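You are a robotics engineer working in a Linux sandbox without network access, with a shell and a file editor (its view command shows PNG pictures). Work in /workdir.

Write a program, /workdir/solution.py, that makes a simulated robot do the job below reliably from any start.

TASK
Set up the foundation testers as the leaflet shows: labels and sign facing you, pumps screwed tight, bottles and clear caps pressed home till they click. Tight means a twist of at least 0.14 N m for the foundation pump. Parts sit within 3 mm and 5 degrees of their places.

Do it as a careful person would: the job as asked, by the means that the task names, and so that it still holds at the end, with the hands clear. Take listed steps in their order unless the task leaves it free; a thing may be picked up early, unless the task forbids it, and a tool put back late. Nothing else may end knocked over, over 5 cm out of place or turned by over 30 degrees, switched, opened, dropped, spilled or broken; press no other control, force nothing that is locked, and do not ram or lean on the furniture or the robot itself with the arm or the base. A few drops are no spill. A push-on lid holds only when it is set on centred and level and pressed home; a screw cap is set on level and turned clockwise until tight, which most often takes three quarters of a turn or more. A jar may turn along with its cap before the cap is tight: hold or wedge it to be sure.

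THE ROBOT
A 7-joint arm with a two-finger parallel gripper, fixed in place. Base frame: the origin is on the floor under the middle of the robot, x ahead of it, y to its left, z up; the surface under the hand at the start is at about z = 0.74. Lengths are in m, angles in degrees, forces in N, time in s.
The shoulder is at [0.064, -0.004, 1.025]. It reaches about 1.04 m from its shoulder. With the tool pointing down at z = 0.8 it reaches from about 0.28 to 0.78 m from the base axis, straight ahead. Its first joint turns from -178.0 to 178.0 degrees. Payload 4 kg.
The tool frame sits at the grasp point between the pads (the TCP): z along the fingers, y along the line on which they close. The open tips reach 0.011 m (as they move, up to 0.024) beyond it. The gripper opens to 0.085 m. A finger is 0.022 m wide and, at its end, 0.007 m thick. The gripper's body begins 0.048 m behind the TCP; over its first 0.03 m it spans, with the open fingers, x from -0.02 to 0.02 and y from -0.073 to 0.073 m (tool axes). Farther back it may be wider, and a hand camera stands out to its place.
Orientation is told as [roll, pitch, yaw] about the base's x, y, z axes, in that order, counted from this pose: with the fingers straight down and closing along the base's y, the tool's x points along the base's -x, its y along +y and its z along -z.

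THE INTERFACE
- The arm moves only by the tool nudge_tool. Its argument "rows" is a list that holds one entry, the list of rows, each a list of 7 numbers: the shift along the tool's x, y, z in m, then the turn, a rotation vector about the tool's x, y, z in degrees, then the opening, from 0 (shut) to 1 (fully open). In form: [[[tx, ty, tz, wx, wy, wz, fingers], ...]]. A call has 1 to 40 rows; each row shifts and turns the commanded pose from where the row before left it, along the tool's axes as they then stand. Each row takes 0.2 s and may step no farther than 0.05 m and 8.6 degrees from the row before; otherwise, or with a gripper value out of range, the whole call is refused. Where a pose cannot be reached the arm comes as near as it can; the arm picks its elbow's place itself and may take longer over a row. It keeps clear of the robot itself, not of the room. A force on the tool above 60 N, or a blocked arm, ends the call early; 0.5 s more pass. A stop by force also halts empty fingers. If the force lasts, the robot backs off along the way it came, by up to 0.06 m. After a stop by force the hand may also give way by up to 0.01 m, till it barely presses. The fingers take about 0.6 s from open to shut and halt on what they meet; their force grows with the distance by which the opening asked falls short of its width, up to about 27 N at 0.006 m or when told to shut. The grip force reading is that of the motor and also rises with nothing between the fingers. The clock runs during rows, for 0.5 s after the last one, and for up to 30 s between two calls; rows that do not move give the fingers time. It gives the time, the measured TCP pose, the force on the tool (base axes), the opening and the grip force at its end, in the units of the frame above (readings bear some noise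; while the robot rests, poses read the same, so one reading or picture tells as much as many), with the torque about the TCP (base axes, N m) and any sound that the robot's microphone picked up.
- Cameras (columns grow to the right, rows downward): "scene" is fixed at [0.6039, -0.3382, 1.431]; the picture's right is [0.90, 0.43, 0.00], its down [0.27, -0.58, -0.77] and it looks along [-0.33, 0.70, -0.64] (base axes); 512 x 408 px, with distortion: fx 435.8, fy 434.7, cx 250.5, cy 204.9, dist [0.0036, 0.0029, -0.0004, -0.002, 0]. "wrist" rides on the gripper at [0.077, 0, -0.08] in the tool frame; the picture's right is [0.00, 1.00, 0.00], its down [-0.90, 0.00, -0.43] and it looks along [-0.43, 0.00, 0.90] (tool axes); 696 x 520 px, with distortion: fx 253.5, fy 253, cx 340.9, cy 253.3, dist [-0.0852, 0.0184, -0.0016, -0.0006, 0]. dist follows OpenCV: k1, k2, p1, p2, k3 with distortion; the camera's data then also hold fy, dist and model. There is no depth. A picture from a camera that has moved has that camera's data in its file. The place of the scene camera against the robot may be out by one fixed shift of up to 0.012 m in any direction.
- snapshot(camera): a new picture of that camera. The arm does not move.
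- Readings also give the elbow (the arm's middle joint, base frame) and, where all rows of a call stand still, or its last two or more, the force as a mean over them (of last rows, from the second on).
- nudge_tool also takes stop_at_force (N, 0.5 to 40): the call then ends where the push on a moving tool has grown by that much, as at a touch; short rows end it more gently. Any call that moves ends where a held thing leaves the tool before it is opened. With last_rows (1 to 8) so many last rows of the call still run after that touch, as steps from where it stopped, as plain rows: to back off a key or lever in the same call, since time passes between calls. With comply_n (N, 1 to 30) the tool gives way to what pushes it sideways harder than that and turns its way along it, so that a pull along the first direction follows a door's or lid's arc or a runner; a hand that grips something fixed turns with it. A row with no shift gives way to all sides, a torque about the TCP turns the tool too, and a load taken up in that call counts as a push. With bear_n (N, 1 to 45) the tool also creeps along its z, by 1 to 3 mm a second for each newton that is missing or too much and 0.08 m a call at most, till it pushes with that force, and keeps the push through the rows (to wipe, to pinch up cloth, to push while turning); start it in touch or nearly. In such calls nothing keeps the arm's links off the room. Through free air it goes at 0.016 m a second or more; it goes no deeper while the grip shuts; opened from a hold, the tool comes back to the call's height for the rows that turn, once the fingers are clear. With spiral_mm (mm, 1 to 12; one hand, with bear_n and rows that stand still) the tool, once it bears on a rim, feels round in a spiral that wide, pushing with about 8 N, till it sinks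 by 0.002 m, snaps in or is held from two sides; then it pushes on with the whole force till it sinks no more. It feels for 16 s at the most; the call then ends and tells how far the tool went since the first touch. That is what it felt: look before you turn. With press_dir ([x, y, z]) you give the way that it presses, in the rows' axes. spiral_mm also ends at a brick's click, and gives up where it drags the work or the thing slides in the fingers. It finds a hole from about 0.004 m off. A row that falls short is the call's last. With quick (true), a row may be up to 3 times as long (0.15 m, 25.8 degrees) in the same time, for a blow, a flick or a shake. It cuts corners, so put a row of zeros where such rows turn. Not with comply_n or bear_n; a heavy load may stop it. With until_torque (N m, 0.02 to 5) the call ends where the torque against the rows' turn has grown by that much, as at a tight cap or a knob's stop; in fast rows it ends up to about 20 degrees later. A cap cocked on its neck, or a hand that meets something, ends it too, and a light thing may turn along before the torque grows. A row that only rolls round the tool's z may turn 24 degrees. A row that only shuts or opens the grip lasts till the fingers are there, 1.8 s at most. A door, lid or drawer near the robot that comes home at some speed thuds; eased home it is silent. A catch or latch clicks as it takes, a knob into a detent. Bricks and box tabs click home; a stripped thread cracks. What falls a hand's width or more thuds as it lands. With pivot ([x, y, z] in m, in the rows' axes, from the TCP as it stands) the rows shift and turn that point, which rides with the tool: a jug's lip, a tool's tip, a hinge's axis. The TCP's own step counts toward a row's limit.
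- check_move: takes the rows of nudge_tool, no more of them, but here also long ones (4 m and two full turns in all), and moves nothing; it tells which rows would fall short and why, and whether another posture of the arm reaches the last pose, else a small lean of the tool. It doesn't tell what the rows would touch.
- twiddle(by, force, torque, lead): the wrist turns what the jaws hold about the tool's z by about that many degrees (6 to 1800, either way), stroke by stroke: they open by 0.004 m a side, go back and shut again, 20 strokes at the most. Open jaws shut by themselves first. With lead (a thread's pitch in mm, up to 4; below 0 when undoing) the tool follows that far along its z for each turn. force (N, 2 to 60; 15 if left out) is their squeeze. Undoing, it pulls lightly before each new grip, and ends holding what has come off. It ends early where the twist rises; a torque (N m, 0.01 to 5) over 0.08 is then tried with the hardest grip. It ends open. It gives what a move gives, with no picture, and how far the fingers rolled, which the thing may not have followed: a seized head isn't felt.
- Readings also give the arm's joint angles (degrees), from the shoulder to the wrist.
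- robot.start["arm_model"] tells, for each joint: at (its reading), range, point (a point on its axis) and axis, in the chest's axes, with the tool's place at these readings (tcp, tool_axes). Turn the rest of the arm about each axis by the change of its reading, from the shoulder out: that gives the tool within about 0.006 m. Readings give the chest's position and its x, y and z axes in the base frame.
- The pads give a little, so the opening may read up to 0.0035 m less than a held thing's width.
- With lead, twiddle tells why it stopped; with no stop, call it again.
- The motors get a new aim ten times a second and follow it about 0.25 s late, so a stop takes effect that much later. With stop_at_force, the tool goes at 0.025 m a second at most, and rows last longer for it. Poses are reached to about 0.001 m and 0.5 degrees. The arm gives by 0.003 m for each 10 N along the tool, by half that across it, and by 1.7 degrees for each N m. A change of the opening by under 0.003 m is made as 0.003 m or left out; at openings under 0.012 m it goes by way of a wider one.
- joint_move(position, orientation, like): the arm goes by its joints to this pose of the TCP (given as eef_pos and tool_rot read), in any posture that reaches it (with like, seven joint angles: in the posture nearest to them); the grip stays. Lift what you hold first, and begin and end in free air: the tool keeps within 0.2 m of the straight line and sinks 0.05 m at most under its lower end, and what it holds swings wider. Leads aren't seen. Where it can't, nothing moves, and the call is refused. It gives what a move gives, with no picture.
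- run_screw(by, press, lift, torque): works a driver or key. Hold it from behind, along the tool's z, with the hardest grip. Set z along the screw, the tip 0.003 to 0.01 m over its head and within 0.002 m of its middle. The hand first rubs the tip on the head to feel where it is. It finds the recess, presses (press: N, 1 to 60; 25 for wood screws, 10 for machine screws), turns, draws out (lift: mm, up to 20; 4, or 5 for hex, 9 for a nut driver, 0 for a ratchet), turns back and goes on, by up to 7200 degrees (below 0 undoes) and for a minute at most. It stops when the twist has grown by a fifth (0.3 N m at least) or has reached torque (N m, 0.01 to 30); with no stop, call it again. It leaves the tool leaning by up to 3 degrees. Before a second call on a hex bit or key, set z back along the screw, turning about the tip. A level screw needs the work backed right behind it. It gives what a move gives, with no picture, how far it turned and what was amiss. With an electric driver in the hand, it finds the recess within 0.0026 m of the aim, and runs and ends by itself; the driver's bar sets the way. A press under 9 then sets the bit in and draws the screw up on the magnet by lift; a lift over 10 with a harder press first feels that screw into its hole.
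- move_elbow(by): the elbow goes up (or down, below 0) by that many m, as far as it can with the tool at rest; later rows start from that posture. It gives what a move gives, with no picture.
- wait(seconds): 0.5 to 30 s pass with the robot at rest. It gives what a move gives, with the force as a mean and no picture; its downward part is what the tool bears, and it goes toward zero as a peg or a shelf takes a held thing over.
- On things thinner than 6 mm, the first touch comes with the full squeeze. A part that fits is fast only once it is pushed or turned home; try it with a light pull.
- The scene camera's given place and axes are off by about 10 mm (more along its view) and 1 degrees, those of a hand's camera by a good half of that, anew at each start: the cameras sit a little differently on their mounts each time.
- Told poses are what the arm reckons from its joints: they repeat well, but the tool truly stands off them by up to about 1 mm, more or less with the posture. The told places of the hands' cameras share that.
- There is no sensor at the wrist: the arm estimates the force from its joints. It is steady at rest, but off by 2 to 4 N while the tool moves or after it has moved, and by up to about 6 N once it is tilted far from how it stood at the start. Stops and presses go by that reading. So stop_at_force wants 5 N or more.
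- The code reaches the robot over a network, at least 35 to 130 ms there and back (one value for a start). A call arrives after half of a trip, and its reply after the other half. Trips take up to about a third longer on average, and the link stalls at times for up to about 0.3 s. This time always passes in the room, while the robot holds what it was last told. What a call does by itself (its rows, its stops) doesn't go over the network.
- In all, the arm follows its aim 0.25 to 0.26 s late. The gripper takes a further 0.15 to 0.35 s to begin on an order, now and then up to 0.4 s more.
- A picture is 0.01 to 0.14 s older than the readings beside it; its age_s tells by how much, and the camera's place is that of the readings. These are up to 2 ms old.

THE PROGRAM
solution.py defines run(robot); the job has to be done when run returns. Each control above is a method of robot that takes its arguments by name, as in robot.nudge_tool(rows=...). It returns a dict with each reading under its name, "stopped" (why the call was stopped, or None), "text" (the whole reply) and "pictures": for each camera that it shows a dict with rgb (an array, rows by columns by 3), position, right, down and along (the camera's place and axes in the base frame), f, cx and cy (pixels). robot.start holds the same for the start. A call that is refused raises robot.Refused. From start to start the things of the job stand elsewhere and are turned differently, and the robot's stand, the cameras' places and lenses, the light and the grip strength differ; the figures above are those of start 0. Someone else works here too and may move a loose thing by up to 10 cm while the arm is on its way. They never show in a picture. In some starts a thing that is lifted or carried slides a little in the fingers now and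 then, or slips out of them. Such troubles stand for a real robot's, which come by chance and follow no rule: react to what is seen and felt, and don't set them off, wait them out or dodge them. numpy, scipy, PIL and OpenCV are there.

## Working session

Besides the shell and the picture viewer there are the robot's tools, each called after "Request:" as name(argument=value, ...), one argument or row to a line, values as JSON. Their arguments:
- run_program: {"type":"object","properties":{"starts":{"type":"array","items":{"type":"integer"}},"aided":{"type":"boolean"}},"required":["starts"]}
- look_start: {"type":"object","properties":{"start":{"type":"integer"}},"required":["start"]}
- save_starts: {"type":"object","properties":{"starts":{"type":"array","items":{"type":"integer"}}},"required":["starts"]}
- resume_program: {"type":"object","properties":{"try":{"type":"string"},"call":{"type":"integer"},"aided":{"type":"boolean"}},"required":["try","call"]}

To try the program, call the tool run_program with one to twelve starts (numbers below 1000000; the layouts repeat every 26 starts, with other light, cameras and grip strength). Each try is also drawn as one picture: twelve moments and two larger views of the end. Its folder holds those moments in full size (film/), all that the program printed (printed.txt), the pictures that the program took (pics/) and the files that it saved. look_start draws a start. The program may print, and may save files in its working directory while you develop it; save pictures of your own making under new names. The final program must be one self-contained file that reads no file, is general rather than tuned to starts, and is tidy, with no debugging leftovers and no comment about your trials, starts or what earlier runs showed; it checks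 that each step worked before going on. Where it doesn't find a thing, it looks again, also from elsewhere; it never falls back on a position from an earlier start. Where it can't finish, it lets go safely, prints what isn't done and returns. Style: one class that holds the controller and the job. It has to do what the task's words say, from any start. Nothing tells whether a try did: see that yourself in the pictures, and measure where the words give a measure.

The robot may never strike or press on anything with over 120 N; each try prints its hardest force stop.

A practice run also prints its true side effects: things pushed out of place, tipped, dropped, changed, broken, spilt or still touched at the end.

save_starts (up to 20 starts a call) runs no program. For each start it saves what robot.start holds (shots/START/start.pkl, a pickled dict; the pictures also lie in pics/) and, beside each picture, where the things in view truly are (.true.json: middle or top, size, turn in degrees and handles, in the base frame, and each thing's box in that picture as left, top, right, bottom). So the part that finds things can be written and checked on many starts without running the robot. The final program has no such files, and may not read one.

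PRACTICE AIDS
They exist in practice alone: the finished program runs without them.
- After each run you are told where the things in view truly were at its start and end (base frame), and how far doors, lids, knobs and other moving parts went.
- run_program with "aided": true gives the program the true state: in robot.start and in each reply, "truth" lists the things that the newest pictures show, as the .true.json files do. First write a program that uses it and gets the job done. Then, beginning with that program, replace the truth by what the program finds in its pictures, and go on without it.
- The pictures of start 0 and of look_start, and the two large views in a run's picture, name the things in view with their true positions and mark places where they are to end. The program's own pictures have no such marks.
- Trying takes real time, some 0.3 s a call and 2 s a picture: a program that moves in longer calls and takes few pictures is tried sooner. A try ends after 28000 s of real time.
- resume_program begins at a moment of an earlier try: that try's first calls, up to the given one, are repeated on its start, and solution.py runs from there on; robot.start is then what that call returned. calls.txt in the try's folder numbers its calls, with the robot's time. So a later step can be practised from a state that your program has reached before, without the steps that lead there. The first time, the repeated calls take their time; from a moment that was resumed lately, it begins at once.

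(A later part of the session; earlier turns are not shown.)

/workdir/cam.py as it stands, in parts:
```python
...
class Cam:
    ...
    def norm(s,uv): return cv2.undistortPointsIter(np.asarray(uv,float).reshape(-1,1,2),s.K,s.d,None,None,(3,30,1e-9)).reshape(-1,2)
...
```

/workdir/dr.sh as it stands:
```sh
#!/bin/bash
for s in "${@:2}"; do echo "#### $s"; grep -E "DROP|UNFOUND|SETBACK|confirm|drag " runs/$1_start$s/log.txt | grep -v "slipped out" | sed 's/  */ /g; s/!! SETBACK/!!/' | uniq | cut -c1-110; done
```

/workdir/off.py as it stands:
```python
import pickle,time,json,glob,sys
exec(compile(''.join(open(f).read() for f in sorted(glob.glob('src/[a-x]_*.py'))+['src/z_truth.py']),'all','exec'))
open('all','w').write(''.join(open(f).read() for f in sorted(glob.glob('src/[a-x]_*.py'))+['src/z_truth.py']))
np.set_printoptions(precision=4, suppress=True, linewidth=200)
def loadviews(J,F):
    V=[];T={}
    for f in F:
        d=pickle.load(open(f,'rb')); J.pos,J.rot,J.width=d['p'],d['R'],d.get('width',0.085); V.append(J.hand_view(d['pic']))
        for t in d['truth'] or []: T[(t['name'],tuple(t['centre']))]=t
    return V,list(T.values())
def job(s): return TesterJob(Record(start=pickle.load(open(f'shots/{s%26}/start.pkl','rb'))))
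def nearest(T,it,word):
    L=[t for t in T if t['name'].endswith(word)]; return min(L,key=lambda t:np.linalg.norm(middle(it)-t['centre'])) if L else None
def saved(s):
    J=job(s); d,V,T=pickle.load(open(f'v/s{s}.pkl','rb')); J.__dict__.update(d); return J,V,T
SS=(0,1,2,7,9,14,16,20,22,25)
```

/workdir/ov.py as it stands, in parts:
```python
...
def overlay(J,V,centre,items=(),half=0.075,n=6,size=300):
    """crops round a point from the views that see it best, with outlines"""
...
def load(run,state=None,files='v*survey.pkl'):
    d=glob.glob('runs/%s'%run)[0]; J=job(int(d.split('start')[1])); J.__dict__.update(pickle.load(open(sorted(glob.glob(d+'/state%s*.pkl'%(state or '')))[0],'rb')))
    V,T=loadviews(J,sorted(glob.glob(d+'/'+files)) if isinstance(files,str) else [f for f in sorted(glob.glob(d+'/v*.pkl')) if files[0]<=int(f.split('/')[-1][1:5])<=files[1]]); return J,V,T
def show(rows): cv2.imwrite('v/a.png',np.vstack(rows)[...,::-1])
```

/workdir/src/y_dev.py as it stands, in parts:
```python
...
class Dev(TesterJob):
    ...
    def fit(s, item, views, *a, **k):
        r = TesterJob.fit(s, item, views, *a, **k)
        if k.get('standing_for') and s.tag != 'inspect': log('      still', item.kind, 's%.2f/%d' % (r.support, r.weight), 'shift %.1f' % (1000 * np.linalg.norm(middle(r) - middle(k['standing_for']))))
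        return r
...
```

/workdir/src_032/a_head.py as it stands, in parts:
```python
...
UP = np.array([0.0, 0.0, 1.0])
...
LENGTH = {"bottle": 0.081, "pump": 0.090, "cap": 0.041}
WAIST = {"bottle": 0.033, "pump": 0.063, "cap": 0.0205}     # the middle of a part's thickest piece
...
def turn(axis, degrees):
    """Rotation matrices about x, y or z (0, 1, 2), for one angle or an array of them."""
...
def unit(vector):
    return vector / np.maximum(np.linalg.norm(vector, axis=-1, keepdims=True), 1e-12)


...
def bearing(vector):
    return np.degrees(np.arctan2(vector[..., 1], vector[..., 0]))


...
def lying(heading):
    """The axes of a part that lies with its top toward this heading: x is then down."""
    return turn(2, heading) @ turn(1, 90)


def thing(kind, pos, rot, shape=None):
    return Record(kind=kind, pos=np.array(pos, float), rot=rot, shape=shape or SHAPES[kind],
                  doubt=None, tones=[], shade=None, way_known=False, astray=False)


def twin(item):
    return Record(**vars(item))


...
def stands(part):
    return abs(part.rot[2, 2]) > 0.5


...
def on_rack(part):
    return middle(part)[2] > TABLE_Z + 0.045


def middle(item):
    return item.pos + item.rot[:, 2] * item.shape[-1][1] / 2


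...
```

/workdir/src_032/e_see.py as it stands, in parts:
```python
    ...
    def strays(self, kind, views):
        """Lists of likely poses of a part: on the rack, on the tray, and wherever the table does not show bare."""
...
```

View /workdir/v/a.png

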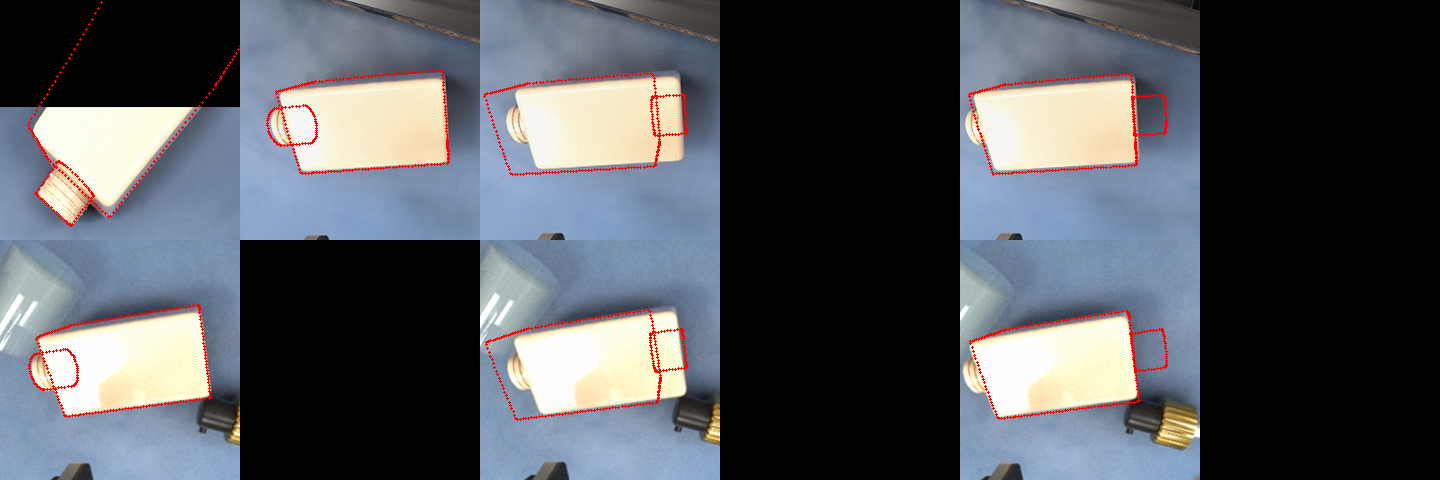

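```bash
cd /workdir; cat > t23.py <<'EOF'
from ov import *
import os,re
def flip(p,about):
    q=twin(p); c=q.pos+q.rot[:,2]*about; q.rot=q.rot@turn(0,180); q.pos=c-q.rot[:,2]*about; return q
def cases(tag,pat='runs/03[24]_start*'):
  for d in sorted(glob.glob(pat)):
    fs=sorted(glob.glob(d+'/v*.pkl')); num=lambda f:int(re.findall(r'(\d{4})',f.split('/')[-1])[0])
    groups=[];prev=None
    for f in fs:
        if f.endswith(tag+'.pkl'):
            if prev and prev.endswith(tag+'.pkl'): groups[-1].append(f)
            else: groups.append([f])
        prev=f
    st=sorted(glob.glob(d+'/state*.pkl'))
    for g in groups:
        s=[x for x in st if num(x)<=num(g[0])]
        if s: yield d.split('/')[1],'%04d'%num(s[-1]),num(g[0]),num(g[-1])
if __name__=='__main__':
  for run,st,a,b in cases('inspect'):
    J,V,T=load(run,st,(a,b))
    V=V[:2]
    if not J.loose: continue
    def off(p): return sum(np.linalg.norm(np.cross(unit(middle(p)-v.pos),v.rot[:,2]))*0.1+np.linalg.norm(middle(p)-v.pos) for v in V)
    p=min(J.loose,key=off)
    if p.kind=='cap' or stands(p): continue
    n=nearest(T,p,p.kind)
    if n is None or np.linalg.norm(n['centre']-middle(p))>0.02: continue
    out=[]
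    for R in ((12,8,5,3),(12,8,6)):
        O=[J.fit(o,V,R,standing_for=p) for o in (twin(p),flip(p,LENGTH[p.kind]/2),flip(p,WAIST[p.kind]))]
        out.append(' '.join('%.2f/%3d'%(o.support,o.weight) for o in O)+' e%.1f'%(1000*np.linalg.norm(n['centre']-middle(O[0])))+(' !!' if max(O[1].weight,O[2].weight)>O[0].weight-15 else '   '))
    print(run,a,p.kind[:3],(p.shade or ' ')[0],'A'*p.astray,' | '.join(out),flush=True)
EOF
python3 t23.py 2>&1 | tail -110
```

```text
032_start100 162 bot i  0.82/116 0.44/  4 0.67/ 69 e0.3    | 0.99/166 0.47/ 14 0.78/ 98 e0.3   
032_start100 234 pum    0.82/116 0.18/-71 0.35/-18 e1.0    | 0.97/161 0.24/-53 0.47/ 11 e1.0   
032_start100 310 pum    0.92/133 0.23/-51 0.33/-24 e1.5    | 0.99/151 0.28/-36 0.38/-11 e1.5   
032_start100 385 pum    0.85/126 0.19/-68 0.35/-19 e0.9    | 0.97/160 0.25/-51 0.37/-14 e0.9   
032_start102 181 bot i  0.94/ 57 0.43/  0 0.75/ 33 e0.2    | 0.98/ 61 0.48/  5 0.78/ 36 e0.2   
032_start102 283 bot h  0.87/ 59 0.42/  0 0.69/ 35 e0.7    | 0.99/ 74 0.49/  9 0.80/ 48 e0.7   
032_start102 345 bot h  0.80/100 0.42/  1 0.68/ 64 e1.4    | 0.91/128 0.44/  4 0.75/ 79 e1.4   
032_start102 413 bot m  0.59/ 40 0.41/ -2 0.60/ 39 e0.2 !! | 0.81/ 92 0.45/  6 0.62/ 44 e0.2   
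032_start102 495 pum    0.87/121 0.18/-68 0.29/-36 e0.9    | 0.97/146 0.25/-49 0.39/ -9 e0.9   
032_start102 550 pum    0.88/134 0.18/-71 0.35/-17 e1.0    | 0.98/163 0.23/-55 0.46/ 10 e1.0   
032_start102 606 pum    0.84/ 96 0.25/-37 0.29/-28 e0.8    | 0.93/117 0.30/-25 0.38/ -9 e0.8   
032_start102 629 pum    0.83/ 89 0.22/-42 0.30/-25 e0.7    | 0.95/116 0.33/-20 0.38/ -8 e0.7   
032_start102 661 pum    0.75/ 69 0.20/-38 0.26/-26 e0.7    | 0.97/111 0.25/-29 0.36/ -9 e0.8   
032_start103 34 bot i  0.69/ 63 0.42/  0 0.60/ 43 e0.2    | 0.91/114 0.44/  5 0.66/ 57 e0.2   
032_start103 88 bot m  0.78/106 0.51/ 26 0.70/ 78 e0.5    | 0.97/162 0.54/ 32 0.74/ 90 e0.5   
032_start103 141 bot h  0.76/ 90 0.44/  4 0.57/ 41 e1.0    | 0.99/151 0.50/ 22 0.74/ 87 e1.1   
032_start103 217 pum    0.87/131 0.16/-69 0.30/-34 e1.0    | 0.98/162 0.25/-47 0.39/ -9 e1.0   
032_start103 265 pum    0.87/120 0.18/-68 0.32/-30 e1.4    | 0.97/145 0.26/-46 0.43/  1 e1.4   
032_start103 333 pum    0.88/115 0.24/-45 0.31/-26 e1.1    | 0.98/141 0.29/-32 0.33/-22 e1.1   
032_start78 29 bot h  0.74/ 83 0.47/ 12 0.55/ 36 e0.9    | 0.98/145 0.51/ 24 0.74/ 86 e0.9   
032_start78 86 bot i  0.78/ 97 0.41/ -1 0.67/ 62 e1.0    | 0.94/139 0.44/  4 0.76/ 86 e1.0   
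032_start78 141 bot m  0.89/106 0.44/  4 0.74/ 70 e0.9    | 1.00/130 0.47/ 11 0.80/ 84 e0.8   
032_start78 239 pum    0.87/133 0.23/-48 0.36/-15 e0.7    | 0.98/165 0.29/-33 0.49/ 18 e0.7   
032_start78 310 pum    0.94/118 0.16/-63 0.33/-16 e1.7    | 0.99/128 0.24/-42 0.39/ -5 e1.7   
032_start78 381 pum    0.82/116 0.18/-72 0.34/-21 e1.3    | 0.97/158 0.24/-53 0.38/-10 e1.2   
032_start81 66 bot h  0.65/ 39 0.38/ -7 0.50/ 15 e0.4    | 0.90/ 82 0.55/ 24 0.64/ 42 e0.3   
032_start81 118 bot i  0.74/ 58 0.33/-16 0.53/ 21 e1.1    | 0.82/ 71 0.47/  8 0.58/ 32 e1.0   
032_start81 172 bot m  0.85/ 91 0.42/  0 0.68/ 55 e1.3    | 1.00/121 0.45/  5 0.77/ 72 e1.3   
032_start81 227 pum    0.88/117 0.22/-49 0.27/-37 e1.0    | 0.99/144 0.29/-31 0.38/ -9 e0.9   
032_start81 302 pum    0.91/108 0.20/-50 0.34/-14 e1.2    | 0.99/125 0.29/-30 0.40/ -3 e1.2   
032_start81 370 pum    0.94/122 0.23/-44 0.40/ -3 e0.8    | 0.99/133 0.26/-37 0.48/ 12 e0.8   
032_start87 51 bot h  0.73/ 85 0.43/  3 0.62/ 50 e1.4    | 0.94/141 0.48/ 15 0.73/ 79 e1.4   
032_start87 100 bot m  0.69/ 60 0.41/ -1 0.65/ 47 e1.0 !! | 0.92/112 0.56/ 29 0.84/ 87 e1.0   
032_start87 176 bot i  0.82/ 68 0.45/  7 0.66/ 41 e0.6    | 0.87/ 77 0.52/ 21 0.73/ 53 e0.7   
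032_start87 230 bot i  0.72/ 55 0.45/  5 0.51/ 18 e0.9    | 0.94/ 97 0.56/ 27 0.68/ 51 e0.9   
032_start87 282 bot i  0.61/ 41 0.44/  4 0.53/ 25 e1.2    | 0.85/ 93 0.50/ 18 0.61/ 43 e1.2   
032_start87 342 bot i  0.64/ 50 0.46/  8 0.52/ 22 e1.3    | 0.86/101 0.57/ 32 0.70/ 66 e1.1   
032_start87 404 bot i  0.77/ 84 0.46/ 10 0.59/ 38 e0.9    | 0.86/106 0.46/  9 0.61/ 42 e0.9   
032_start87 464 bot i  0.80/ 95 0.43/  1 0.59/ 43 e1.1    | 0.86/110 0.45/  7 0.64/ 55 e1.1   
032_start87 516 pum    0.73/ 93 0.14/-81 0.26/-45 e1.3    | 0.94/155 0.22/-59 0.43/  2 e1.3   
032_start87 566 pum    0.86/131 0.19/-68 0.32/-28 e0.7    | 0.98/167 0.25/-51 0.43/  2 e0.7   
032_start92 29 pum    0.90/ 87 0.32/-17 0.25/-32 e1.6    | 0.99/103 0.33/-15 0.39/ -6 e1.6   
032_start92 88 bot h  0.83/ 79 0.39/ -4 0.60/ 31 e0.8    | 0.89/ 91 0.38/ -7 0.66/ 43 e0.7   
032_start92 143 bot m  0.83/112 0.42/  0 0.70/ 73 e0.5    | 0.92/136 0.46/ 10 0.75/ 82 e0.5   
032_start92 200 pum    0.89/134 0.18/-66 0.29/-37 e1.2    | 0.99/165 0.26/-43 0.35/-19 e1.2   
032_start92 289 pum    0.89/126 0.22/-52 0.36/-15 e0.9    | 1.00/157 0.30/-30 0.46/  9 e0.9   
032_start92 362 pum    0.84/103 0.24/-39 0.25/-39 e1.5    | 0.97/135 0.32/-21 0.36/-13 e1.5   
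032_start99 64 bot i  0.83/103 0.45/  7 0.67/ 65 e0.8    | 0.99/140 0.50/ 18 0.72/ 77 e0.8   
032_start99 175 bot h  0.84/ 96 0.44/  4 0.68/ 61 e0.3    | 0.98/127 0.48/ 13 0.74/ 73 e0.3   
032_start99 228 bot m  0.90/100 0.45/  5 0.72/ 62 e0.2    | 1.00/121 0.51/ 19 0.81/ 82 e0.2   
032_start99 301 pum    0.81/106 0.18/-67 0.37/-12 e0.4    | 0.97/150 0.28/-39 0.42/  0 e0.3   
032_start99 353 pum    0.86/122 0.13/-85 0.41/ -1 e0.0    | 0.96/150 0.23/-55 0.44/  4 e0.0   
032_start99 432 pum   A 0.84/107 0.33/-22 0.42/  0 e0.5    | 0.88/117 0.43/  3 0.52/ 25 e1.4   
034_start105 31 bot i  0.80/ 92 0.50/ 19 0.72/ 63 e2.1    | 0.94/126 0.52/ 25 0.80/ 80 e2.1   
034_start105 122 bot m  0.65/ 58 0.48/ 14 0.70/ 70 e1.0 !! | 0.88/115 0.51/ 23 0.73/ 78 e0.9   
034_start105 184 bot h  0.87/116 0.45/  7 0.75/ 77 e1.7    | 1.00/148 0.51/ 23 0.82/ 93 e1.7   
034_start105 403 pum    0.88/139 0.18/-66 0.30/-34 e1.1    | 0.99/170 0.24/-48 0.37/-14 e1.1   
034_start106 63 bot m  0.81/115 0.42/  0 0.64/ 62 e1.4    | 0.98/166 0.49/ 20 0.75/ 93 e1.4   
034_start106 133 bot m  0.89/130 0.39/ -8 0.67/ 64 e0.4    | 0.99/155 0.45/  7 0.74/ 83 e0.4   
034_start106 190 bot h  0.89/ 97 0.50/ 15 0.85/ 77 e1.2    | 0.99/117 0.50/ 17 0.88/ 83 e1.2   
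034_start106 261 bot i  0.68/ 39 0.43/  1 0.40/ -3 e1.5    | 0.90/ 73 0.52/ 13 0.61/ 27 e1.5   
034_start106 448 pum    0.93/151 0.19/-69 0.31/-29 e1.4    | 0.99/170 0.25/-50 0.36/-17 e1.4   
034_start106 537 pum    0.82/112 0.28/-28 0.32/-26 e1.1    | 0.92/140 0.34/-16 0.41/ -1 e1.1   
034_start108 32 bot i  0.82/108 0.42/  0 0.63/ 55 e0.7    | 0.99/153 0.46/  9 0.73/ 81 e0.7   
034_start108 125 bot m  0.74/ 81 0.42/  0 0.70/ 63 e0.6    | 0.94/129 0.45/  8 0.75/ 74 e0.6   
034_start108 182 bot h  0.77/ 92 0.47/ 13 0.59/ 45 e1.3    | 0.98/146 0.50/ 19 0.75/ 88 e1.3   
034_start108 235 bot i  0.82/ 90 0.39/ -5 0.60/ 39 e0.2    | 1.00/130 0.45/  7 0.71/ 61 e0.2   
034_start108 313 pum    0.86/120 0.16/-73 0.37/-13 e0.3    | 0.98/153 0.24/-49 0.44/  3 e0.3   
034_start108 365 pum    0.80/ 63 0.23/-20 0.32/-19 e1.5    | 0.96/ 87 0.25/-20 0.41/ -1 e1.5   
034_start108 440 pum    0.86/ 86 0.09/-33 0.35/-16 e0.6    | 0.96/105 0.38/ -5 0.47/ 10 e0.6   
034_start109 32 bot m  0.83/106 0.48/ 13 0.67/ 65 e1.6    | 0.99/144 0.51/ 22 0.74/ 84 e1.5   
034_start109 82 bot h  0.77/ 87 0.47/ 12 0.64/ 60 e1.2    | 0.98/141 0.50/ 19 0.74/ 85 e1.1   
034_start109 150 bot i  0.73/ 84 0.37/-12 0.56/ 35 e1.4    | 0.94/141 0.49/ 18 0.78/ 93 e1.4   
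034_start109 170 bot i  0.12/-85 0.11/-81 0.18/-61 e12.0 !! | 0.20/-62 0.18/-62 0.26/-40 e10.8 !!
034_start109 407 pum    0.86/128 0.19/-68 0.32/-29 e1.0    | 0.98/164 0.26/-46 0.37/-14 e1.0   
034_start109 537 pum    0.91/130 0.18/-68 0.32/-24 e1.2    | 0.98/146 0.21/-57 0.52/ 23 e1.1   
034_start109 605 pum    0.87/130 0.18/-67 0.35/-17 e1.7    | 0.97/161 0.26/-44 0.43/  2 e1.7   
034_start110 32 bot i  0.58/ 46 0.44/  6 0.49/ 20 e0.4    | 0.92/147 0.45/ 10 0.67/ 69 e0.5   
034_start110 111 bot m  0.71/ 78 0.37/-13 0.68/ 67 e1.4 !! | 0.98/154 0.48/ 14 0.78/ 94 e1.4   
034_start110 165 bot i  0.83/104 0.41/ -1 0.69/ 64 e0.9    | 0.93/129 0.43/  3 0.74/ 74 e0.9   
034_start110 233 bot i  0.45/  7 0.50/ 17 0.51/ 19 e0.3 !! | 0.92/113 0.53/ 23 0.63/ 46 e0.3   
034_start110 446 pum    0.92/141 0.19/-62 0.32/-26 e1.0    | 0.98/159 0.27/-41 0.36/-17 e1.0   
034_start111 32 bot m  0.89/103 0.48/ 14 0.72/ 73 e0.5    | 1.00/128 0.54/ 27 0.75/ 81 e0.5   
034_start111 120 bot i  0.85/ 84 0.39/ -5 0.62/ 35 e0.9    | 0.91/ 96 0.34/-15 0.67/ 44 e0.8   
034_start111 276 bot m  0.62/ 61 0.33/-25 0.46/ 13 e0.9    | 0.86/134 0.49/ 20 0.70/ 82 e0.9   
034_start111 333 bot h  0.75/ 80 0.39/ -6 0.67/ 55 e0.8    | 0.99/138 0.46/  8 0.77/ 77 e0.8   
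034_start111 361 pum    0.92/ 69 0.17/-42 0.38/ -5 e0.6    | 0.97/ 76 0.17/-42 0.45/  2 e0.6   
034_start111 431 bot h  0.91/117 0.55/ 30 0.72/ 72 e0.6    | 1.00/137 0.51/ 20 0.78/ 86 e0.6   
034_start111 487 pum    0.89/137 0.19/-70 0.33/-25 e0.7    | 0.97/161 0.26/-47 0.40/ -6 e0.7   
034_start111 564 pum    0.94/138 0.19/-61 0.33/-24 e0.7    | 0.99/152 0.30/-33 0.41/ -1 e0.7   
034_start111 587 pum    0.00/  0 0.00/  0 0.00/-31 e3.2 !! | 0.00/  0 0.00/  0 0.00/-30 e3.2 !!
034_start111 643 pum    0.93/ 98 0.21/-42 0.30/-20 e0.9    | 0.98/106 0.24/-35 0.36/ -9 e1.0   
034_start111 734 pum    0.87/ 60 0.28/-14 0.35/-13 e0.9    | 0.97/ 73 0.35/ -6 0.49/ 13 e0.9   
034_start112 31 bot i  0.89/107 0.44/  4 0.68/ 58 e1.5    | 1.00/130 0.47/  9 0.77/ 79 e1.5   
034_start112 119 bot i  0.78/ 94 0.44/  5 0.67/ 66 e0.9    | 0.99/148 0.46/ 10 0.78/ 94 e0.9   
034_start112 199 bot m  0.82/101 0.45/  8 0.67/ 56 e1.1    | 0.98/141 0.52/ 28 0.75/ 76 e1.1   
034_start112 253 bot h  0.90/113 0.51/ 21 0.72/ 71 e1.7    | 1.00/136 0.48/ 14 0.78/ 83 e1.7   
034_start112 334 bot h  0.69/ 51 0.36/-10 0.48/ 10 e1.0    | 0.97/103 0.52/ 16 0.72/ 49 e1.0   
034_start112 359 pum    0.82/ 51 0.13/-40 0.47/  4 e1.0    | 0.90/ 61 0.18/-33 0.62/ 16 e1.0   
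034_start112 416 pum    0.81/ 99 0.19/-58 0.29/-36 e1.1    | 0.97/138 0.27/-36 0.34/-21 e1.1   
034_start112 451 pum    0.83/104 0.19/-57 0.31/-30 e0.7    | 0.98/141 0.21/-52 0.41/ -2 e0.8   
034_start112 506 pum    0.83/ 88 0.20/-49 0.28/-35 e0.7    | 0.96/116 0.27/-32 0.36/-15 e0.7   
034_start112 561 pum    0.70/ 62 0.21/-43 0.34/-17 e0.5    | 0.93/115 0.30/-24 0.40/ -4 e0.5   
034_start114 50 bot h  0.29/-41 0.31/-31 0.31/-34 e0.6 !! | 0.48/ 18 0.31/-31 0.35/-22 e0.6   
034_start114 95 bot m  0.75/ 88 0.40/ -4 0.73/ 78 e1.1 !! | 0.94/137 0.52/ 25 0.75/ 83 e1.0   
034_start114 152 bot h  0.67/ 70 0.44/  5 0.59/ 46 e0.3    | 0.86/126 0.46/ 10 0.69/ 72 e0.3   
034_start114 206 bot i  0.87/145 0.45/  8 0.69/ 83 e1.3    | 0.99/182 0.49/ 21 0.77/107 e1.3   
034_start114 329 bot i  0.46/  5 0.54/ 19 0.55/ 22 e0.6 !! | 0.87/ 76 0.48/ 10 0.51/ 16 e0.7   
034_start114 509 pum    0.84/103 0.19/-48 0.31/-31 e1.0    | 0.97/134 0.22/-42 0.37/-13 e1.0   
034_start114 558 pum    0.92/136 0.20/-63 0.40/ -5 e0.3    | 0.99/155 0.26/-46 0.41/ -3 e0.3   
```

```bash
cd /workdir; cat > t24.py <<'EOF'
from t23 import *
for run,st,a,b in cases('round'):
    J,V,T=load(run,st,(a,b))
    B=[t for t in T if t['name'].endswith('bottle') and t['centre'][2]>0.83]
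    if not B: continue
    t=B[-1]; J.loose=[p for p in J.loose if p.kind!='bottle']
    p=thing('bottle',np.array(t['centre'])-0.0405*UP+[0.002,0.001,0],turn(2,t['yaw']+2.))
    out=[]
    for R in ((25,16,8,5,3),(25,16,8,6)):
        O=[J.fit(o,V[:4],R,standing_for=p) for o in (twin(p),flip(p,0.0405))]
        out.append(' '.join('%.2f/%3d'%(o.support,o.weight) for o in O)+' e%.1f'%(1000*np.linalg.norm(t['centre']-middle(O[0]))))
    print(run,a,len(V),t['name'].split()[1],t['tilt'],' | '.join(out),flush=True)
EOF
python3 t24.py 2>&1 | tail -50; ./dr.sh 034 105 108
```

```text
032_start78 55 4 honey 0 0.74/ 42 0.50/  7 e0.8 | 0.78/ 45 0.54/ 11 e0.8
032_start78 113 4 ivory 0 0.93/ 53 0.57/ 14 e1.5 | 1.00/ 60 0.76/ 32 e1.5
032_start78 184 4 mocha 0 0.90/ 67 0.56/ 13 e0.8 | 0.98/ 74 0.74/ 30 e0.8
032_start78 211 4 mocha 0 0.81/ 49 0.57/ 14 e1.2 | 0.98/ 71 0.66/ 23 e1.1
032_start81 88 4 honey 0 0.77/ 36 0.66/ 24 e1.1 | 0.79/ 37 0.70/ 28 e1.1
032_start81 142 4 ivory 0 0.84/ 62 0.57/ 17 e0.4 | 0.93/ 74 0.63/ 24 e0.4
032_start81 196 4 mocha 0 0.79/ 45 0.69/ 27 e1.0 | 0.96/ 66 0.70/ 28 e1.0
032_start87 73 4 honey 0 0.80/ 42 0.70/ 29 e0.5 | 0.98/ 62 0.74/ 33 e0.5
032_start87 148 4 mocha 0 0.70/ 21 0.80/ 30 e0.4 | 0.96/ 42 0.90/ 38 e0.6
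032_start92 61 4 ivory 0 0.91/ 64 0.65/ 26 e1.3 | 0.97/ 71 0.69/ 30 e1.3
032_start92 115 4 honey 0 0.94/ 57 0.69/ 26 e0.9 | 1.00/ 64 0.72/ 29 e0.9
032_start92 167 4 mocha 0 0.90/ 56 0.49/  8 e1.1 | 1.00/ 66 0.55/ 14 e1.2
032_start99 88 4 ivory 0 0.97/ 65 0.62/ 24 e0.5 | 0.99/ 66 0.71/ 35 e0.5
032_start99 199 4 honey 0 0.84/ 50 0.73/ 31 e0.1 | 0.94/ 61 0.70/ 29 e0.1
032_start99 271 4 mocha 0 0.98/ 67 0.66/ 29 e0.5 | 1.00/ 69 0.69/ 32 e0.5
034_start105 53 4 ivory 0 0.94/ 65 0.63/ 19 e0.6 | 0.99/ 71 0.68/ 23 e0.6
034_start105 154 4 mocha 0 0.92/ 63 0.55/ 11 e0.9 | 0.98/ 67 0.61/ 17 e0.9
034_start105 238 4 honey 0 0.91/ 57 0.65/ 23 e0.5 | 0.97/ 64 0.69/ 28 e0.5
034_start106 161 4 mocha 0 0.59/ 23 0.40/ -2 e0.9 | 0.82/ 51 0.67/ 29 e0.5
034_start106 308 1 honey 0 0.80/ 17 0.42/  0 e0.9 | 0.93/ 23 0.62/ 21 e0.9
034_start106 365 4 honey 0 0.67/ 28 0.20/-36 e2.0 | 0.78/ 41 0.39/ -5 e2.0
034_start106 698 4 honey 0 1.00/  4 0.88/  3 e0.8 | 1.00/  4 1.00/  4 e0.8
034_start108 58 4 ivory 0 0.95/ 61 0.59/ 19 e0.7 | 0.99/ 64 0.60/ 22 e0.7
034_start108 155 4 mocha 0 0.96/ 58 0.66/ 24 e0.5 | 1.00/ 62 0.69/ 27 e0.5
034_start108 207 4 honey 0 0.92/ 54 0.38/ -4 e0.5 | 0.98/ 58 0.84/ 43 e0.5
034_start108 284 4 ivory 0 0.92/ 54 0.64/ 22 e0.3 | 0.97/ 57 0.79/ 38 e0.3
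034_start109 54 4 mocha 0 0.83/ 50 0.61/ 27 e1.3 | 0.90/ 59 0.66/ 33 e1.3
034_start109 198 4 honey 1 0.71/ 37 0.25/-23 e1.4 | 0.84/ 54 0.61/ 24 e1.4
034_start109 501 4 honey 0 0.62/ 45 0.37/-12 e1.2 | 0.67/ 56 0.45/  7 e1.2
034_start110 56 4 ivory 0 0.80/ 34 0.73/ 28 e0.5 | 1.00/ 52 0.80/ 35 e0.5
034_start110 137 4 mocha 0 0.85/ 47 0.50/ 10 e0.2 | 0.99/ 62 0.67/ 30 e0.2
034_start110 190 4 ivory 0 0.97/ 52 0.43/  1 e0.2 | 1.00/ 55 0.44/  1 e0.2
034_start110 261 4 ivory 180 0.39/ -2 1.00/ 54 e2.0 | 0.76/ 31 1.00/ 54 e2.1
034_start110 291 4 ivory 180 0.35/-10 0.94/ 67 e0.1 | 0.46/  5 0.98/ 73 e0.2
034_start111 56 4 mocha 0 0.95/ 57 0.50/  9 e1.1 | 1.00/ 63 0.51/ 11 e1.1
034_start111 145 4 mocha 0 0.62/ 35 0.32/-18 e2.7 | 0.78/ 63 0.38/ -6 e2.7
034_start111 210 3 mocha 0 0.56/  5 0.19/ -9 e3.7 | 0.54/  4 0.28/ -6 e2.8
034_start111 232 4 mocha 0 0.73/ 61 0.49/ 13 e0.8 | 0.90/ 90 0.64/ 39 e0.8
034_start111 301 4 mocha 0 0.90/ 77 0.45/  4 e0.8 | 1.00/ 88 0.55/ 21 e0.9
034_start111 388 4 honey 0 0.93/ 68 0.65/ 26 e0.5 | 1.00/ 76 0.69/ 30 e0.5
034_start111 457 4 honey 0 0.97/ 63 0.49/  7 e0.6 | 1.00/ 64 0.64/ 21 e0.6
034_start112 58 4 ivory 0 0.93/ 63 0.53/ 11 e0.8 | 0.99/ 70 0.49/  7 e0.8
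034_start112 145 4 ivory 0 0.86/ 62 0.62/ 23 e1.2 | 0.99/ 78 0.64/ 25 e1.1
034_start112 225 4 mocha 0 0.94/ 82 0.48/  7 e0.9 | 1.00/ 89 0.63/ 25 e0.9
034_start112 384 4 honey 0 0.96/ 59 0.72/ 32 e0.6 | 0.99/ 62 0.77/ 38 e0.6
034_start114 123 4 mocha 0 0.67/ 32 0.73/ 31 e1.4 | 0.96/ 70 0.81/ 39 e1.5
034_start114 177 4 honey 0 0.91/ 52 0.66/ 22 e0.4 | 0.96/ 56 0.67/ 24 e0.4
034_start114 253 4 ivory 0 0.94/ 52 0.64/ 21 e0.9 | 0.98/ 56 0.66/ 23 e0.9
034_start114 351 4 ivory 180 0.44/  2 0.92/ 56 e1.1 | 0.48/  6 1.00/ 65 e1.1
034_start114 381 4 ivory 180 0.38/ -6 0.95/ 77 e0.2 | 0.47/  8 0.99/ 83 e0.9
#### 105
 DROP #69 bottle from [-0.011 0.066 0.078] tilt 0
 confirm #113 bot?=i9.00 d(-23.4,313.4,30.0) y-179 t90 s0.60/31 [ 0.035 -0.227 0.018]
 UNFOUND bottle [0.012 0.086 0.048] tilt 90 yaw -93.0
 DROP #252 bottle from [-0.092 -0.236 0.133] tilt 0
 confirm #297 bot?=h9.00 d(-125.7,-8.6,84.0) y59 t0 s0.59/39 [ 0.034 -0.227 0.018]
 confirm #304 bot?=i9.00 d(-279.6,-106.5,30.0) y93 t90 s1.00/38 [0.291 0.193 0.018]
 UNFOUND bottle [0.012 0.086 0.048] tilt 90 yaw -93.0
 UNFOUND bottle [-0.091 -0.236 0.102] tilt 0 yaw 30.0
 drag #304
!! #304 no grip was found on the bottle
 confirm #343 bot?=h9.00 d(-126.3,-8.4,84.0) y59 t0 s0.61/51 [ 0.035 -0.227 0.018]
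 confirm #348 bot?=i9.00 d(-278.6,-106.4,30.0) y93 t90 s1.00/39 [0.29 0.193 0.018]
 UNFOUND bottle [0.012 0.086 0.048] tilt 90 yaw -93.0
 UNFOUND bottle [-0.091 -0.236 0.102] tilt 0 yaw 30.0
 drag #348
!! #348 no grip was found on the bottle
 confirm #393 bot?=h9.00 d(-126.0,-8.2,84.0) y59 t0 s0.66/49 [ 0.035 -0.228 0.018]
 confirm #400 bot?=i9.00 d(-279.4,-107.0,30.0) y93 t90 s1.00/42 [0.291 0.193 0.018]
 UNFOUND bottle [0.012 0.086 0.048] tilt 90 yaw -93.0
 UNFOUND bottle [-0.091 -0.236 0.102] tilt 0 yaw 30.0
 DROP #481 cap from [-0.091 -0.235 0.11 ] tilt 0
 confirm #528 bot?=h9.00 d(-33.5,-96.1,0.0) y-18 t90 s0.65/50 [ 0.035 -0.228 0.018]
 confirm #534 bot?=h-0.76 d(0.4,1.2,0.0) y-161 t90 s0.91/44 [ 0.001 -0.325 0.018]
 confirm #540 astray cap^ d(1.1,0.9,-0.5) y-42 t0 s0.56/20 [-0.09 -0.236 0.083]
 UNFOUND bottle [0.012 0.086 0.048] tilt 90 yaw -93.0
!! #756 the sign did not find its hole
 confirm #961 bot?=h-0.77 d(0.6,1.5,0.0) y-161 t90 s0.88/46 [ 0.001 -0.325 0.018]
!! #978 the sign is not where it was seen
 UNFOUND bottle [ 0.002 -0.324 0.018] tilt 90 yaw 107.0
!! #1027 the sign is not where it was seen
#### 108
 DROP #73 bottle from [-0.035 -0.08 0.094] tilt 2
 confirm #117 astray cap d(-0.1,1.2,0.6) y90 t90 s0.64/36 [-0.128 -0.11 0.015]
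 confirm #123 astray cap d(-436.9,82.9,11.5) y-66 t90 s0.59/21 [ 0.309 -0.192 0.005]
 UNFOUND cap [-0.781 -0.654 -0.724] tilt 90 yaw -178.0
 DROP #492 pump from [-0.011 0.066 0.1 ] tilt 0
 confirm #537 astray pum^ d(-0.3,-0.3,0.2) y-160 t0 s0.74/73 [-0.011 0.066 0.075]
 UNFOUND cap [-0.781 -0.654 -0.724] tilt 90 yaw -178.0
!! #564 the pump's collar did not reach the thread
 confirm #623 astray cap d(-128.3,-11.2,-31.5) y-146 t90 s0.55/37 [0.027 0.058 0.047]
 UNFOUND bottle [0.014 0.062 0.048] tilt 90 yaw -63.0
 UNFOUND pump [0.039 0.054 0.048] tilt 90 yaw 117.0
 UNFOUND cap [-0.781 -0.654 -0.724] tilt 90 yaw -178.0
!! #640 the pump does not stand where it was left
 confirm #683 astray pum d(-11.2,41.4,54.7) y-86 t0 s0.51/26 [ 0. -0.107 0.012]
 confirm #690 astray cap d(-409.0,-147.3,7.8) y-37 t90 s0.72/27 [0.308 0.194 0.008]
 UNFOUND bottle [0.014 0.062 0.048] tilt 90 yaw -63.0
 UNFOUND pump [0.039 0.054 0.048] tilt 90 yaw 117.0
 UNFOUND cap [-0.781 -0.654 -0.724] tilt 90 yaw -178.0
 DROP #741 cap from [-0.13 -0.11 0.086] tilt 90
 confirm #783 astray pum d(-0.2,3.5,9.4) y87 t90 s0.48/25 [0.039 0.05 0.039]
 confirm #786 astray cap d(-37.5,-123.7,49.1) y-7 t0 s0.52/27 [0.026 0.058 0.048]
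 UNFOUND bottle [0.014 0.062 0.048] tilt 90 yaw -63.0
 UNFOUND pump [0.039 0.054 0.048] tilt 90 yaw 117.0
 UNFOUND cap [-0.781 -0.654 -0.724] tilt 90 yaw -178.0
```

```bash
cd /workdir; cat > t25.py <<'EOF'
from ov import *
import re
def truthpart(J,t,kind,dh=0):
    R=lying(t['yaw']+dh); return thing(kind,np.array(t['centre'])-R[:,2]*LENGTH[kind]/2,R)
rows=[]
for run,st,fs in (('034_start105','0113',(70,108)),('034_start108','0623',(570,618))):
    J,V,T=load(run,st,fs); print(len(V),[(p.kind,np.round((middle(p)-J.tray.pos)@J.tray.rot,3),p.astray) for p in J.loose+J.fitted])
    J.loose=[p for p in J.loose if getattr(p,'weight',0)>55 and not on_rack(p)]
    t=[t for t in T if t['name'].endswith('bottle') and abs(t['centre'][2]-0.788)<0.002 and t['tilt']>45][0]
    for dh in (0,90,180,270):
        p=truthpart(J,t,'bottle',dh); p.astray=True; J.fit(p,V,(5,4,3,2,2)); print(dh,p.support,p.weight)
    t0=time.time(); S=next(J.strays('bottle',V))
    for p in S[:5]: print('%.0fs sup %.2f w %d'%(time.time()-t0,p.support,p.weight),np.round((middle(p)-J.tray.pos)@J.tray.rot,3),bearing(p.rot[:,2]),p.rot[2,2])
    rows.append(overlay(J,V,np.array(t['centre']),[S[0]],n=6,size=250))
show(rows)
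EOF
python3 t25.py
```

```text
Traceback (most recent call last):
  File "/workdir/t25.py", line 7, in <module>
    J,V,T=load(run,st,fs); print(len(V),[(p.kind,np.round((middle(p)-J.tray.pos)@J.tray.rot,3),p.astray) for p in J.loose+J.fitted])
          ~~~~^^^^^^^^^^^
  File "/workdir/ov.py", line 16, in load
    d=glob.glob('runs/%s'%run)[0]; J=job(int(d.split('start')[1])); J.__dict__.update(pickle.load(open(sorted(glob.glob(d+'/state%s*.pkl'%(state or '')))[0],'rb')))
                                                                                                       ~~~~~~~~~~~~~~~~~~~~~~~~~~~~~~~~~~~~~~~~~~~~~~~~~~^^^
IndexError: list index out of range
```

View /workdir/v/a.png

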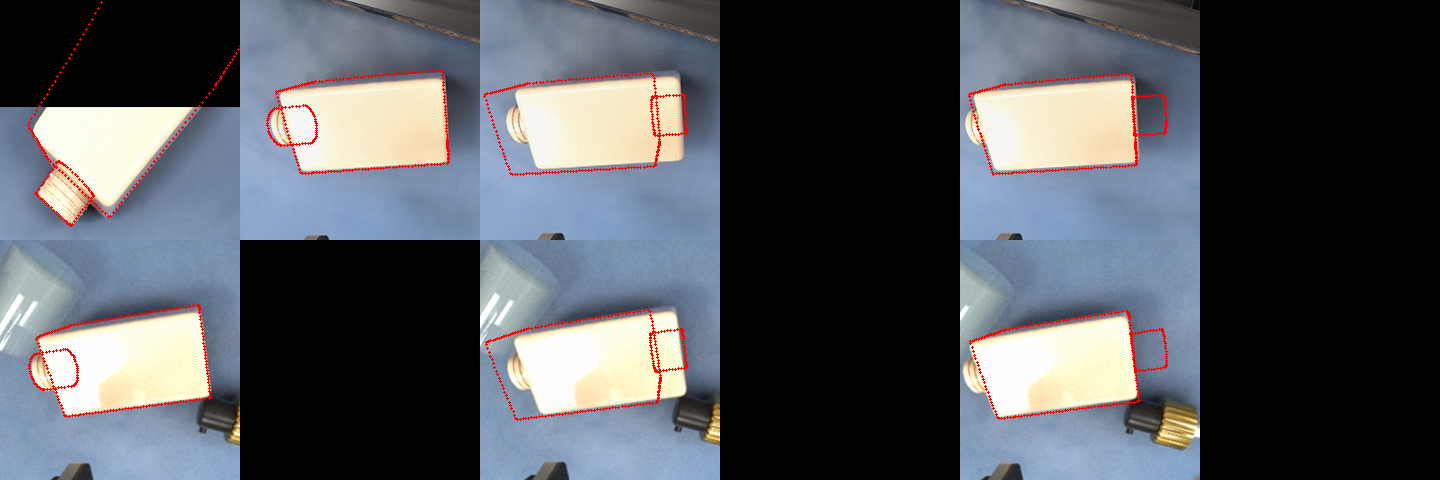

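```bash
cd /workdir; ls runs/034_start105/state* runs/034_start108/state* | xargs -n1 basename | tr '\n' ' '; a=$(ls runs/034_start105/state01* | head -1 | grep -o '[0-9]\{4\}\.' | tr -d .); b=$(ls runs/034_start108/state06* | head -1| grep -o '[0-9]\{4\}\.' | tr -d .); sed -i "s/'0113'/'$a'/; s/'0623'/'$b'/" t25.py; python3 t25.py
```

```text
state0029.pkl state0119.pkl state0179.pkl state0304.pkl state0348.pkl state0400.pkl state0463.pkl state0547.pkl state0572.pkl state0967.pkl state1016.pkl state0029.pkl state0123.pkl state0178.pkl state0231.pkl state0309.pkl state0361.pkl state0436.pkl state0540.pkl state0630.pkl state0690.pkl state0727.pkl state0793.pkl state0835.pkl 14 [('pump', array([ 0.047, -0.137,  0.013]), False), ('pump', array([ 0.09 , -0.158,  0.013]), False), ('bottle', array([-0.119,  0.079,  0.018]), False), ('pump', array([-0.179, -0.069,  0.013]), False), ('bottle', array([-0.121,  0.197,  0.018]), False), ('cap', array([-0.188,  0.007,  0.016]), False), ('cap', array([-0.074, -0.105,  0.016]), False), ('cap', array([-0.167, -0.193,  0.016]), False), ('bottle', array([ 0.035, -0.227,  0.018]), False)]
0 0.24745762711864408 -50.89999999999999
90 0.9158576051779935 153.22
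180 0.2485207100591716 -57.96000000000001
270 0.5285285285285285 36.140000000000015
13s sup 0.92 w 153 [0.012 0.086 0.047] -2.8214206122077363 -0.001210457785491722
13s sup 0.50 w 20 [-0.009  0.001  0.048] 0.0 1.0
13s sup 0.40 w -6 [-0.003 -0.001  0.07 ] 0.0 1.0
13s sup 0.36 w -13 [-0.01   0.076  0.048] 0.0 1.0
13s sup 0.35 w -17 [-0.013 -0.072  0.048] 0.0 1.0
15 [('pump', array([-0.011,  0.066,  0.075]), False), ('cap', array([-0.1  ,  0.047,  0.016]), False), ('cap', array([-0.127, -0.11 ,  0.016]), False), ('bottle', array([-0.011, -0.066,  0.048]), False), ('bottle', array([-0.011, -0.   ,  0.048]), False), ('bottle', array([-0.011,  0.066,  0.048]), False), ('pump', array([-0.011, -0.066,  0.067]), False), ('pump', array([-0.011, -0.   ,  0.067]), False)]
0 0.3333333333333333 -29.379999999999995
90 0.7443820224719101 115.48000000000002
180 0.34120734908136485 -30.019999999999982
270 0.4943820224719101 19.86
10s sup 0.54 w 54 [0.043 0.053 0.047] 26.737292249852977 0.006343305806809004
10s sup 0.40 w -9 [0.031 0.083 0.056] 118.67554245533915 0.22005053512198544
10s sup 0.33 w -34 [ 0.032 -0.245  0.08 ] -44.16816681102117 0.03310623638818426
10s sup 0.29 w -52 [ 0.021 -0.087  0.046] -52.63996850351738 0.01990514218494277
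10s sup 0.25 w -56 [-0.106 -0.223  0.081] -135.78408266600172 0.021026135333606408
```

View /workdir/v/a.png

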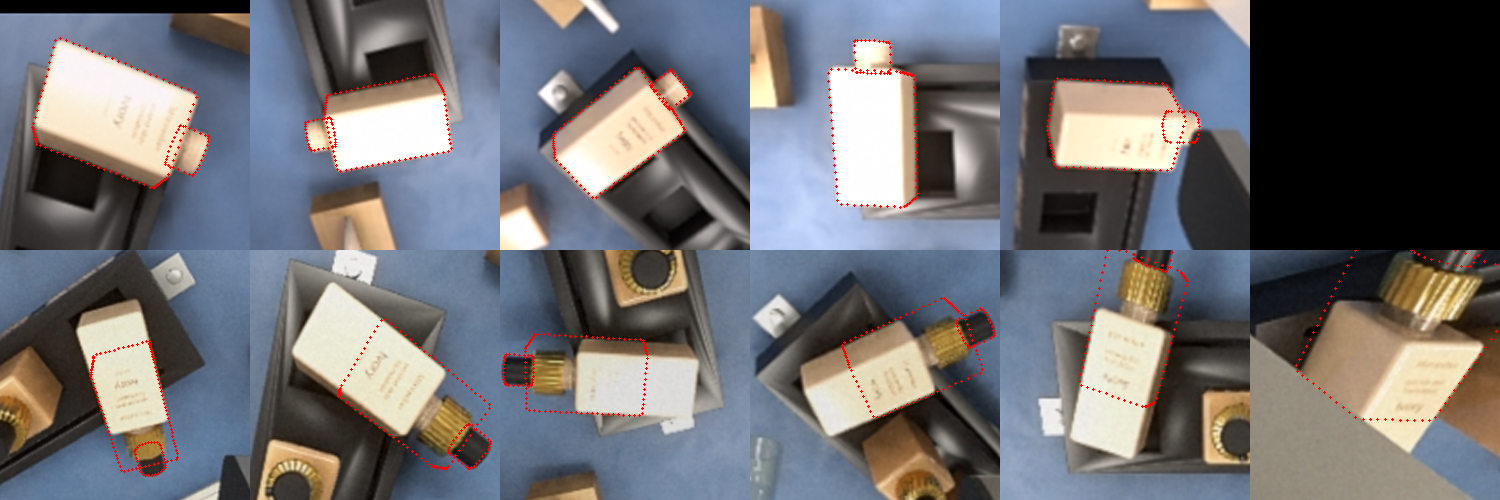

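```bash
cd /workdir; for d in runs/02[3-9]_* runs/03[0-3]_*; do [ -f $d/log.txt ] && grep -B3 "slipped" $d/log.txt | grep -E "take|stopped|slipped|carry" | sed 's/  */ /g' | cut -c1-170 | sed "s|^|${d#runs/} |"; done | head -60
```

```text
028_start52  take #68 t=139 bottle cost 1.0 lean - open 0.076 [ 2. 29. -20. 91. 11. 62. 154.]
028_start52  #73 nudge_tool {} z=0.9186 F=[-0.5, -1.0, -1.5] w=0.0000 ['stopped in row 5: the held thing left the tool; the commanded pose is now the measured one']
028_start52 !! SETBACK #73 the bottle slipped out of the fingers
028_start74  take #217 t=440 bottle cost 0.8 lean - open 0.076 [ 8. 49. 0. 52. -0. 79. -84.]
028_start74  #224 nudge_tool {} z=0.9225 F=[-1.3, -2.0, 0.3] w=0.0000 ['stopped in row 5: the held thing left the tool; the commanded pose is now the measured one']
028_start74 !! SETBACK #224 the bottle slipped out of the fingers
032_start102  take #60 t=164 sign cost 3.1 lean 0.0 open 0.043 [ 43. 69. 0. 24. -45. 89. 94.]
032_start102  #67 nudge_tool {} z=0.9409 F=[-0.8, -0.5, -1.5] w=0.0000 ['stopped in row 5: the held thing left the tool; the commanded pose is now the measured one']
032_start102 !! SETBACK #67 the sign slipped out of the fingers
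032_start78  take #506 t=1299 cap cost 3.7 lean 45.0 open 0.052 [ 1. 35. 0. 139. -66. 47. -7.]
032_start78  #515 joint_move {} z=0.9594 F=[-0.4, 0.2, -1.9] w=0.0000 ['heard: thud', 'stopped: the held thing left the tool; the commanded pose is now the measured one']
032_start78 !! SETBACK #515 the cap slipped out of the fingers
```

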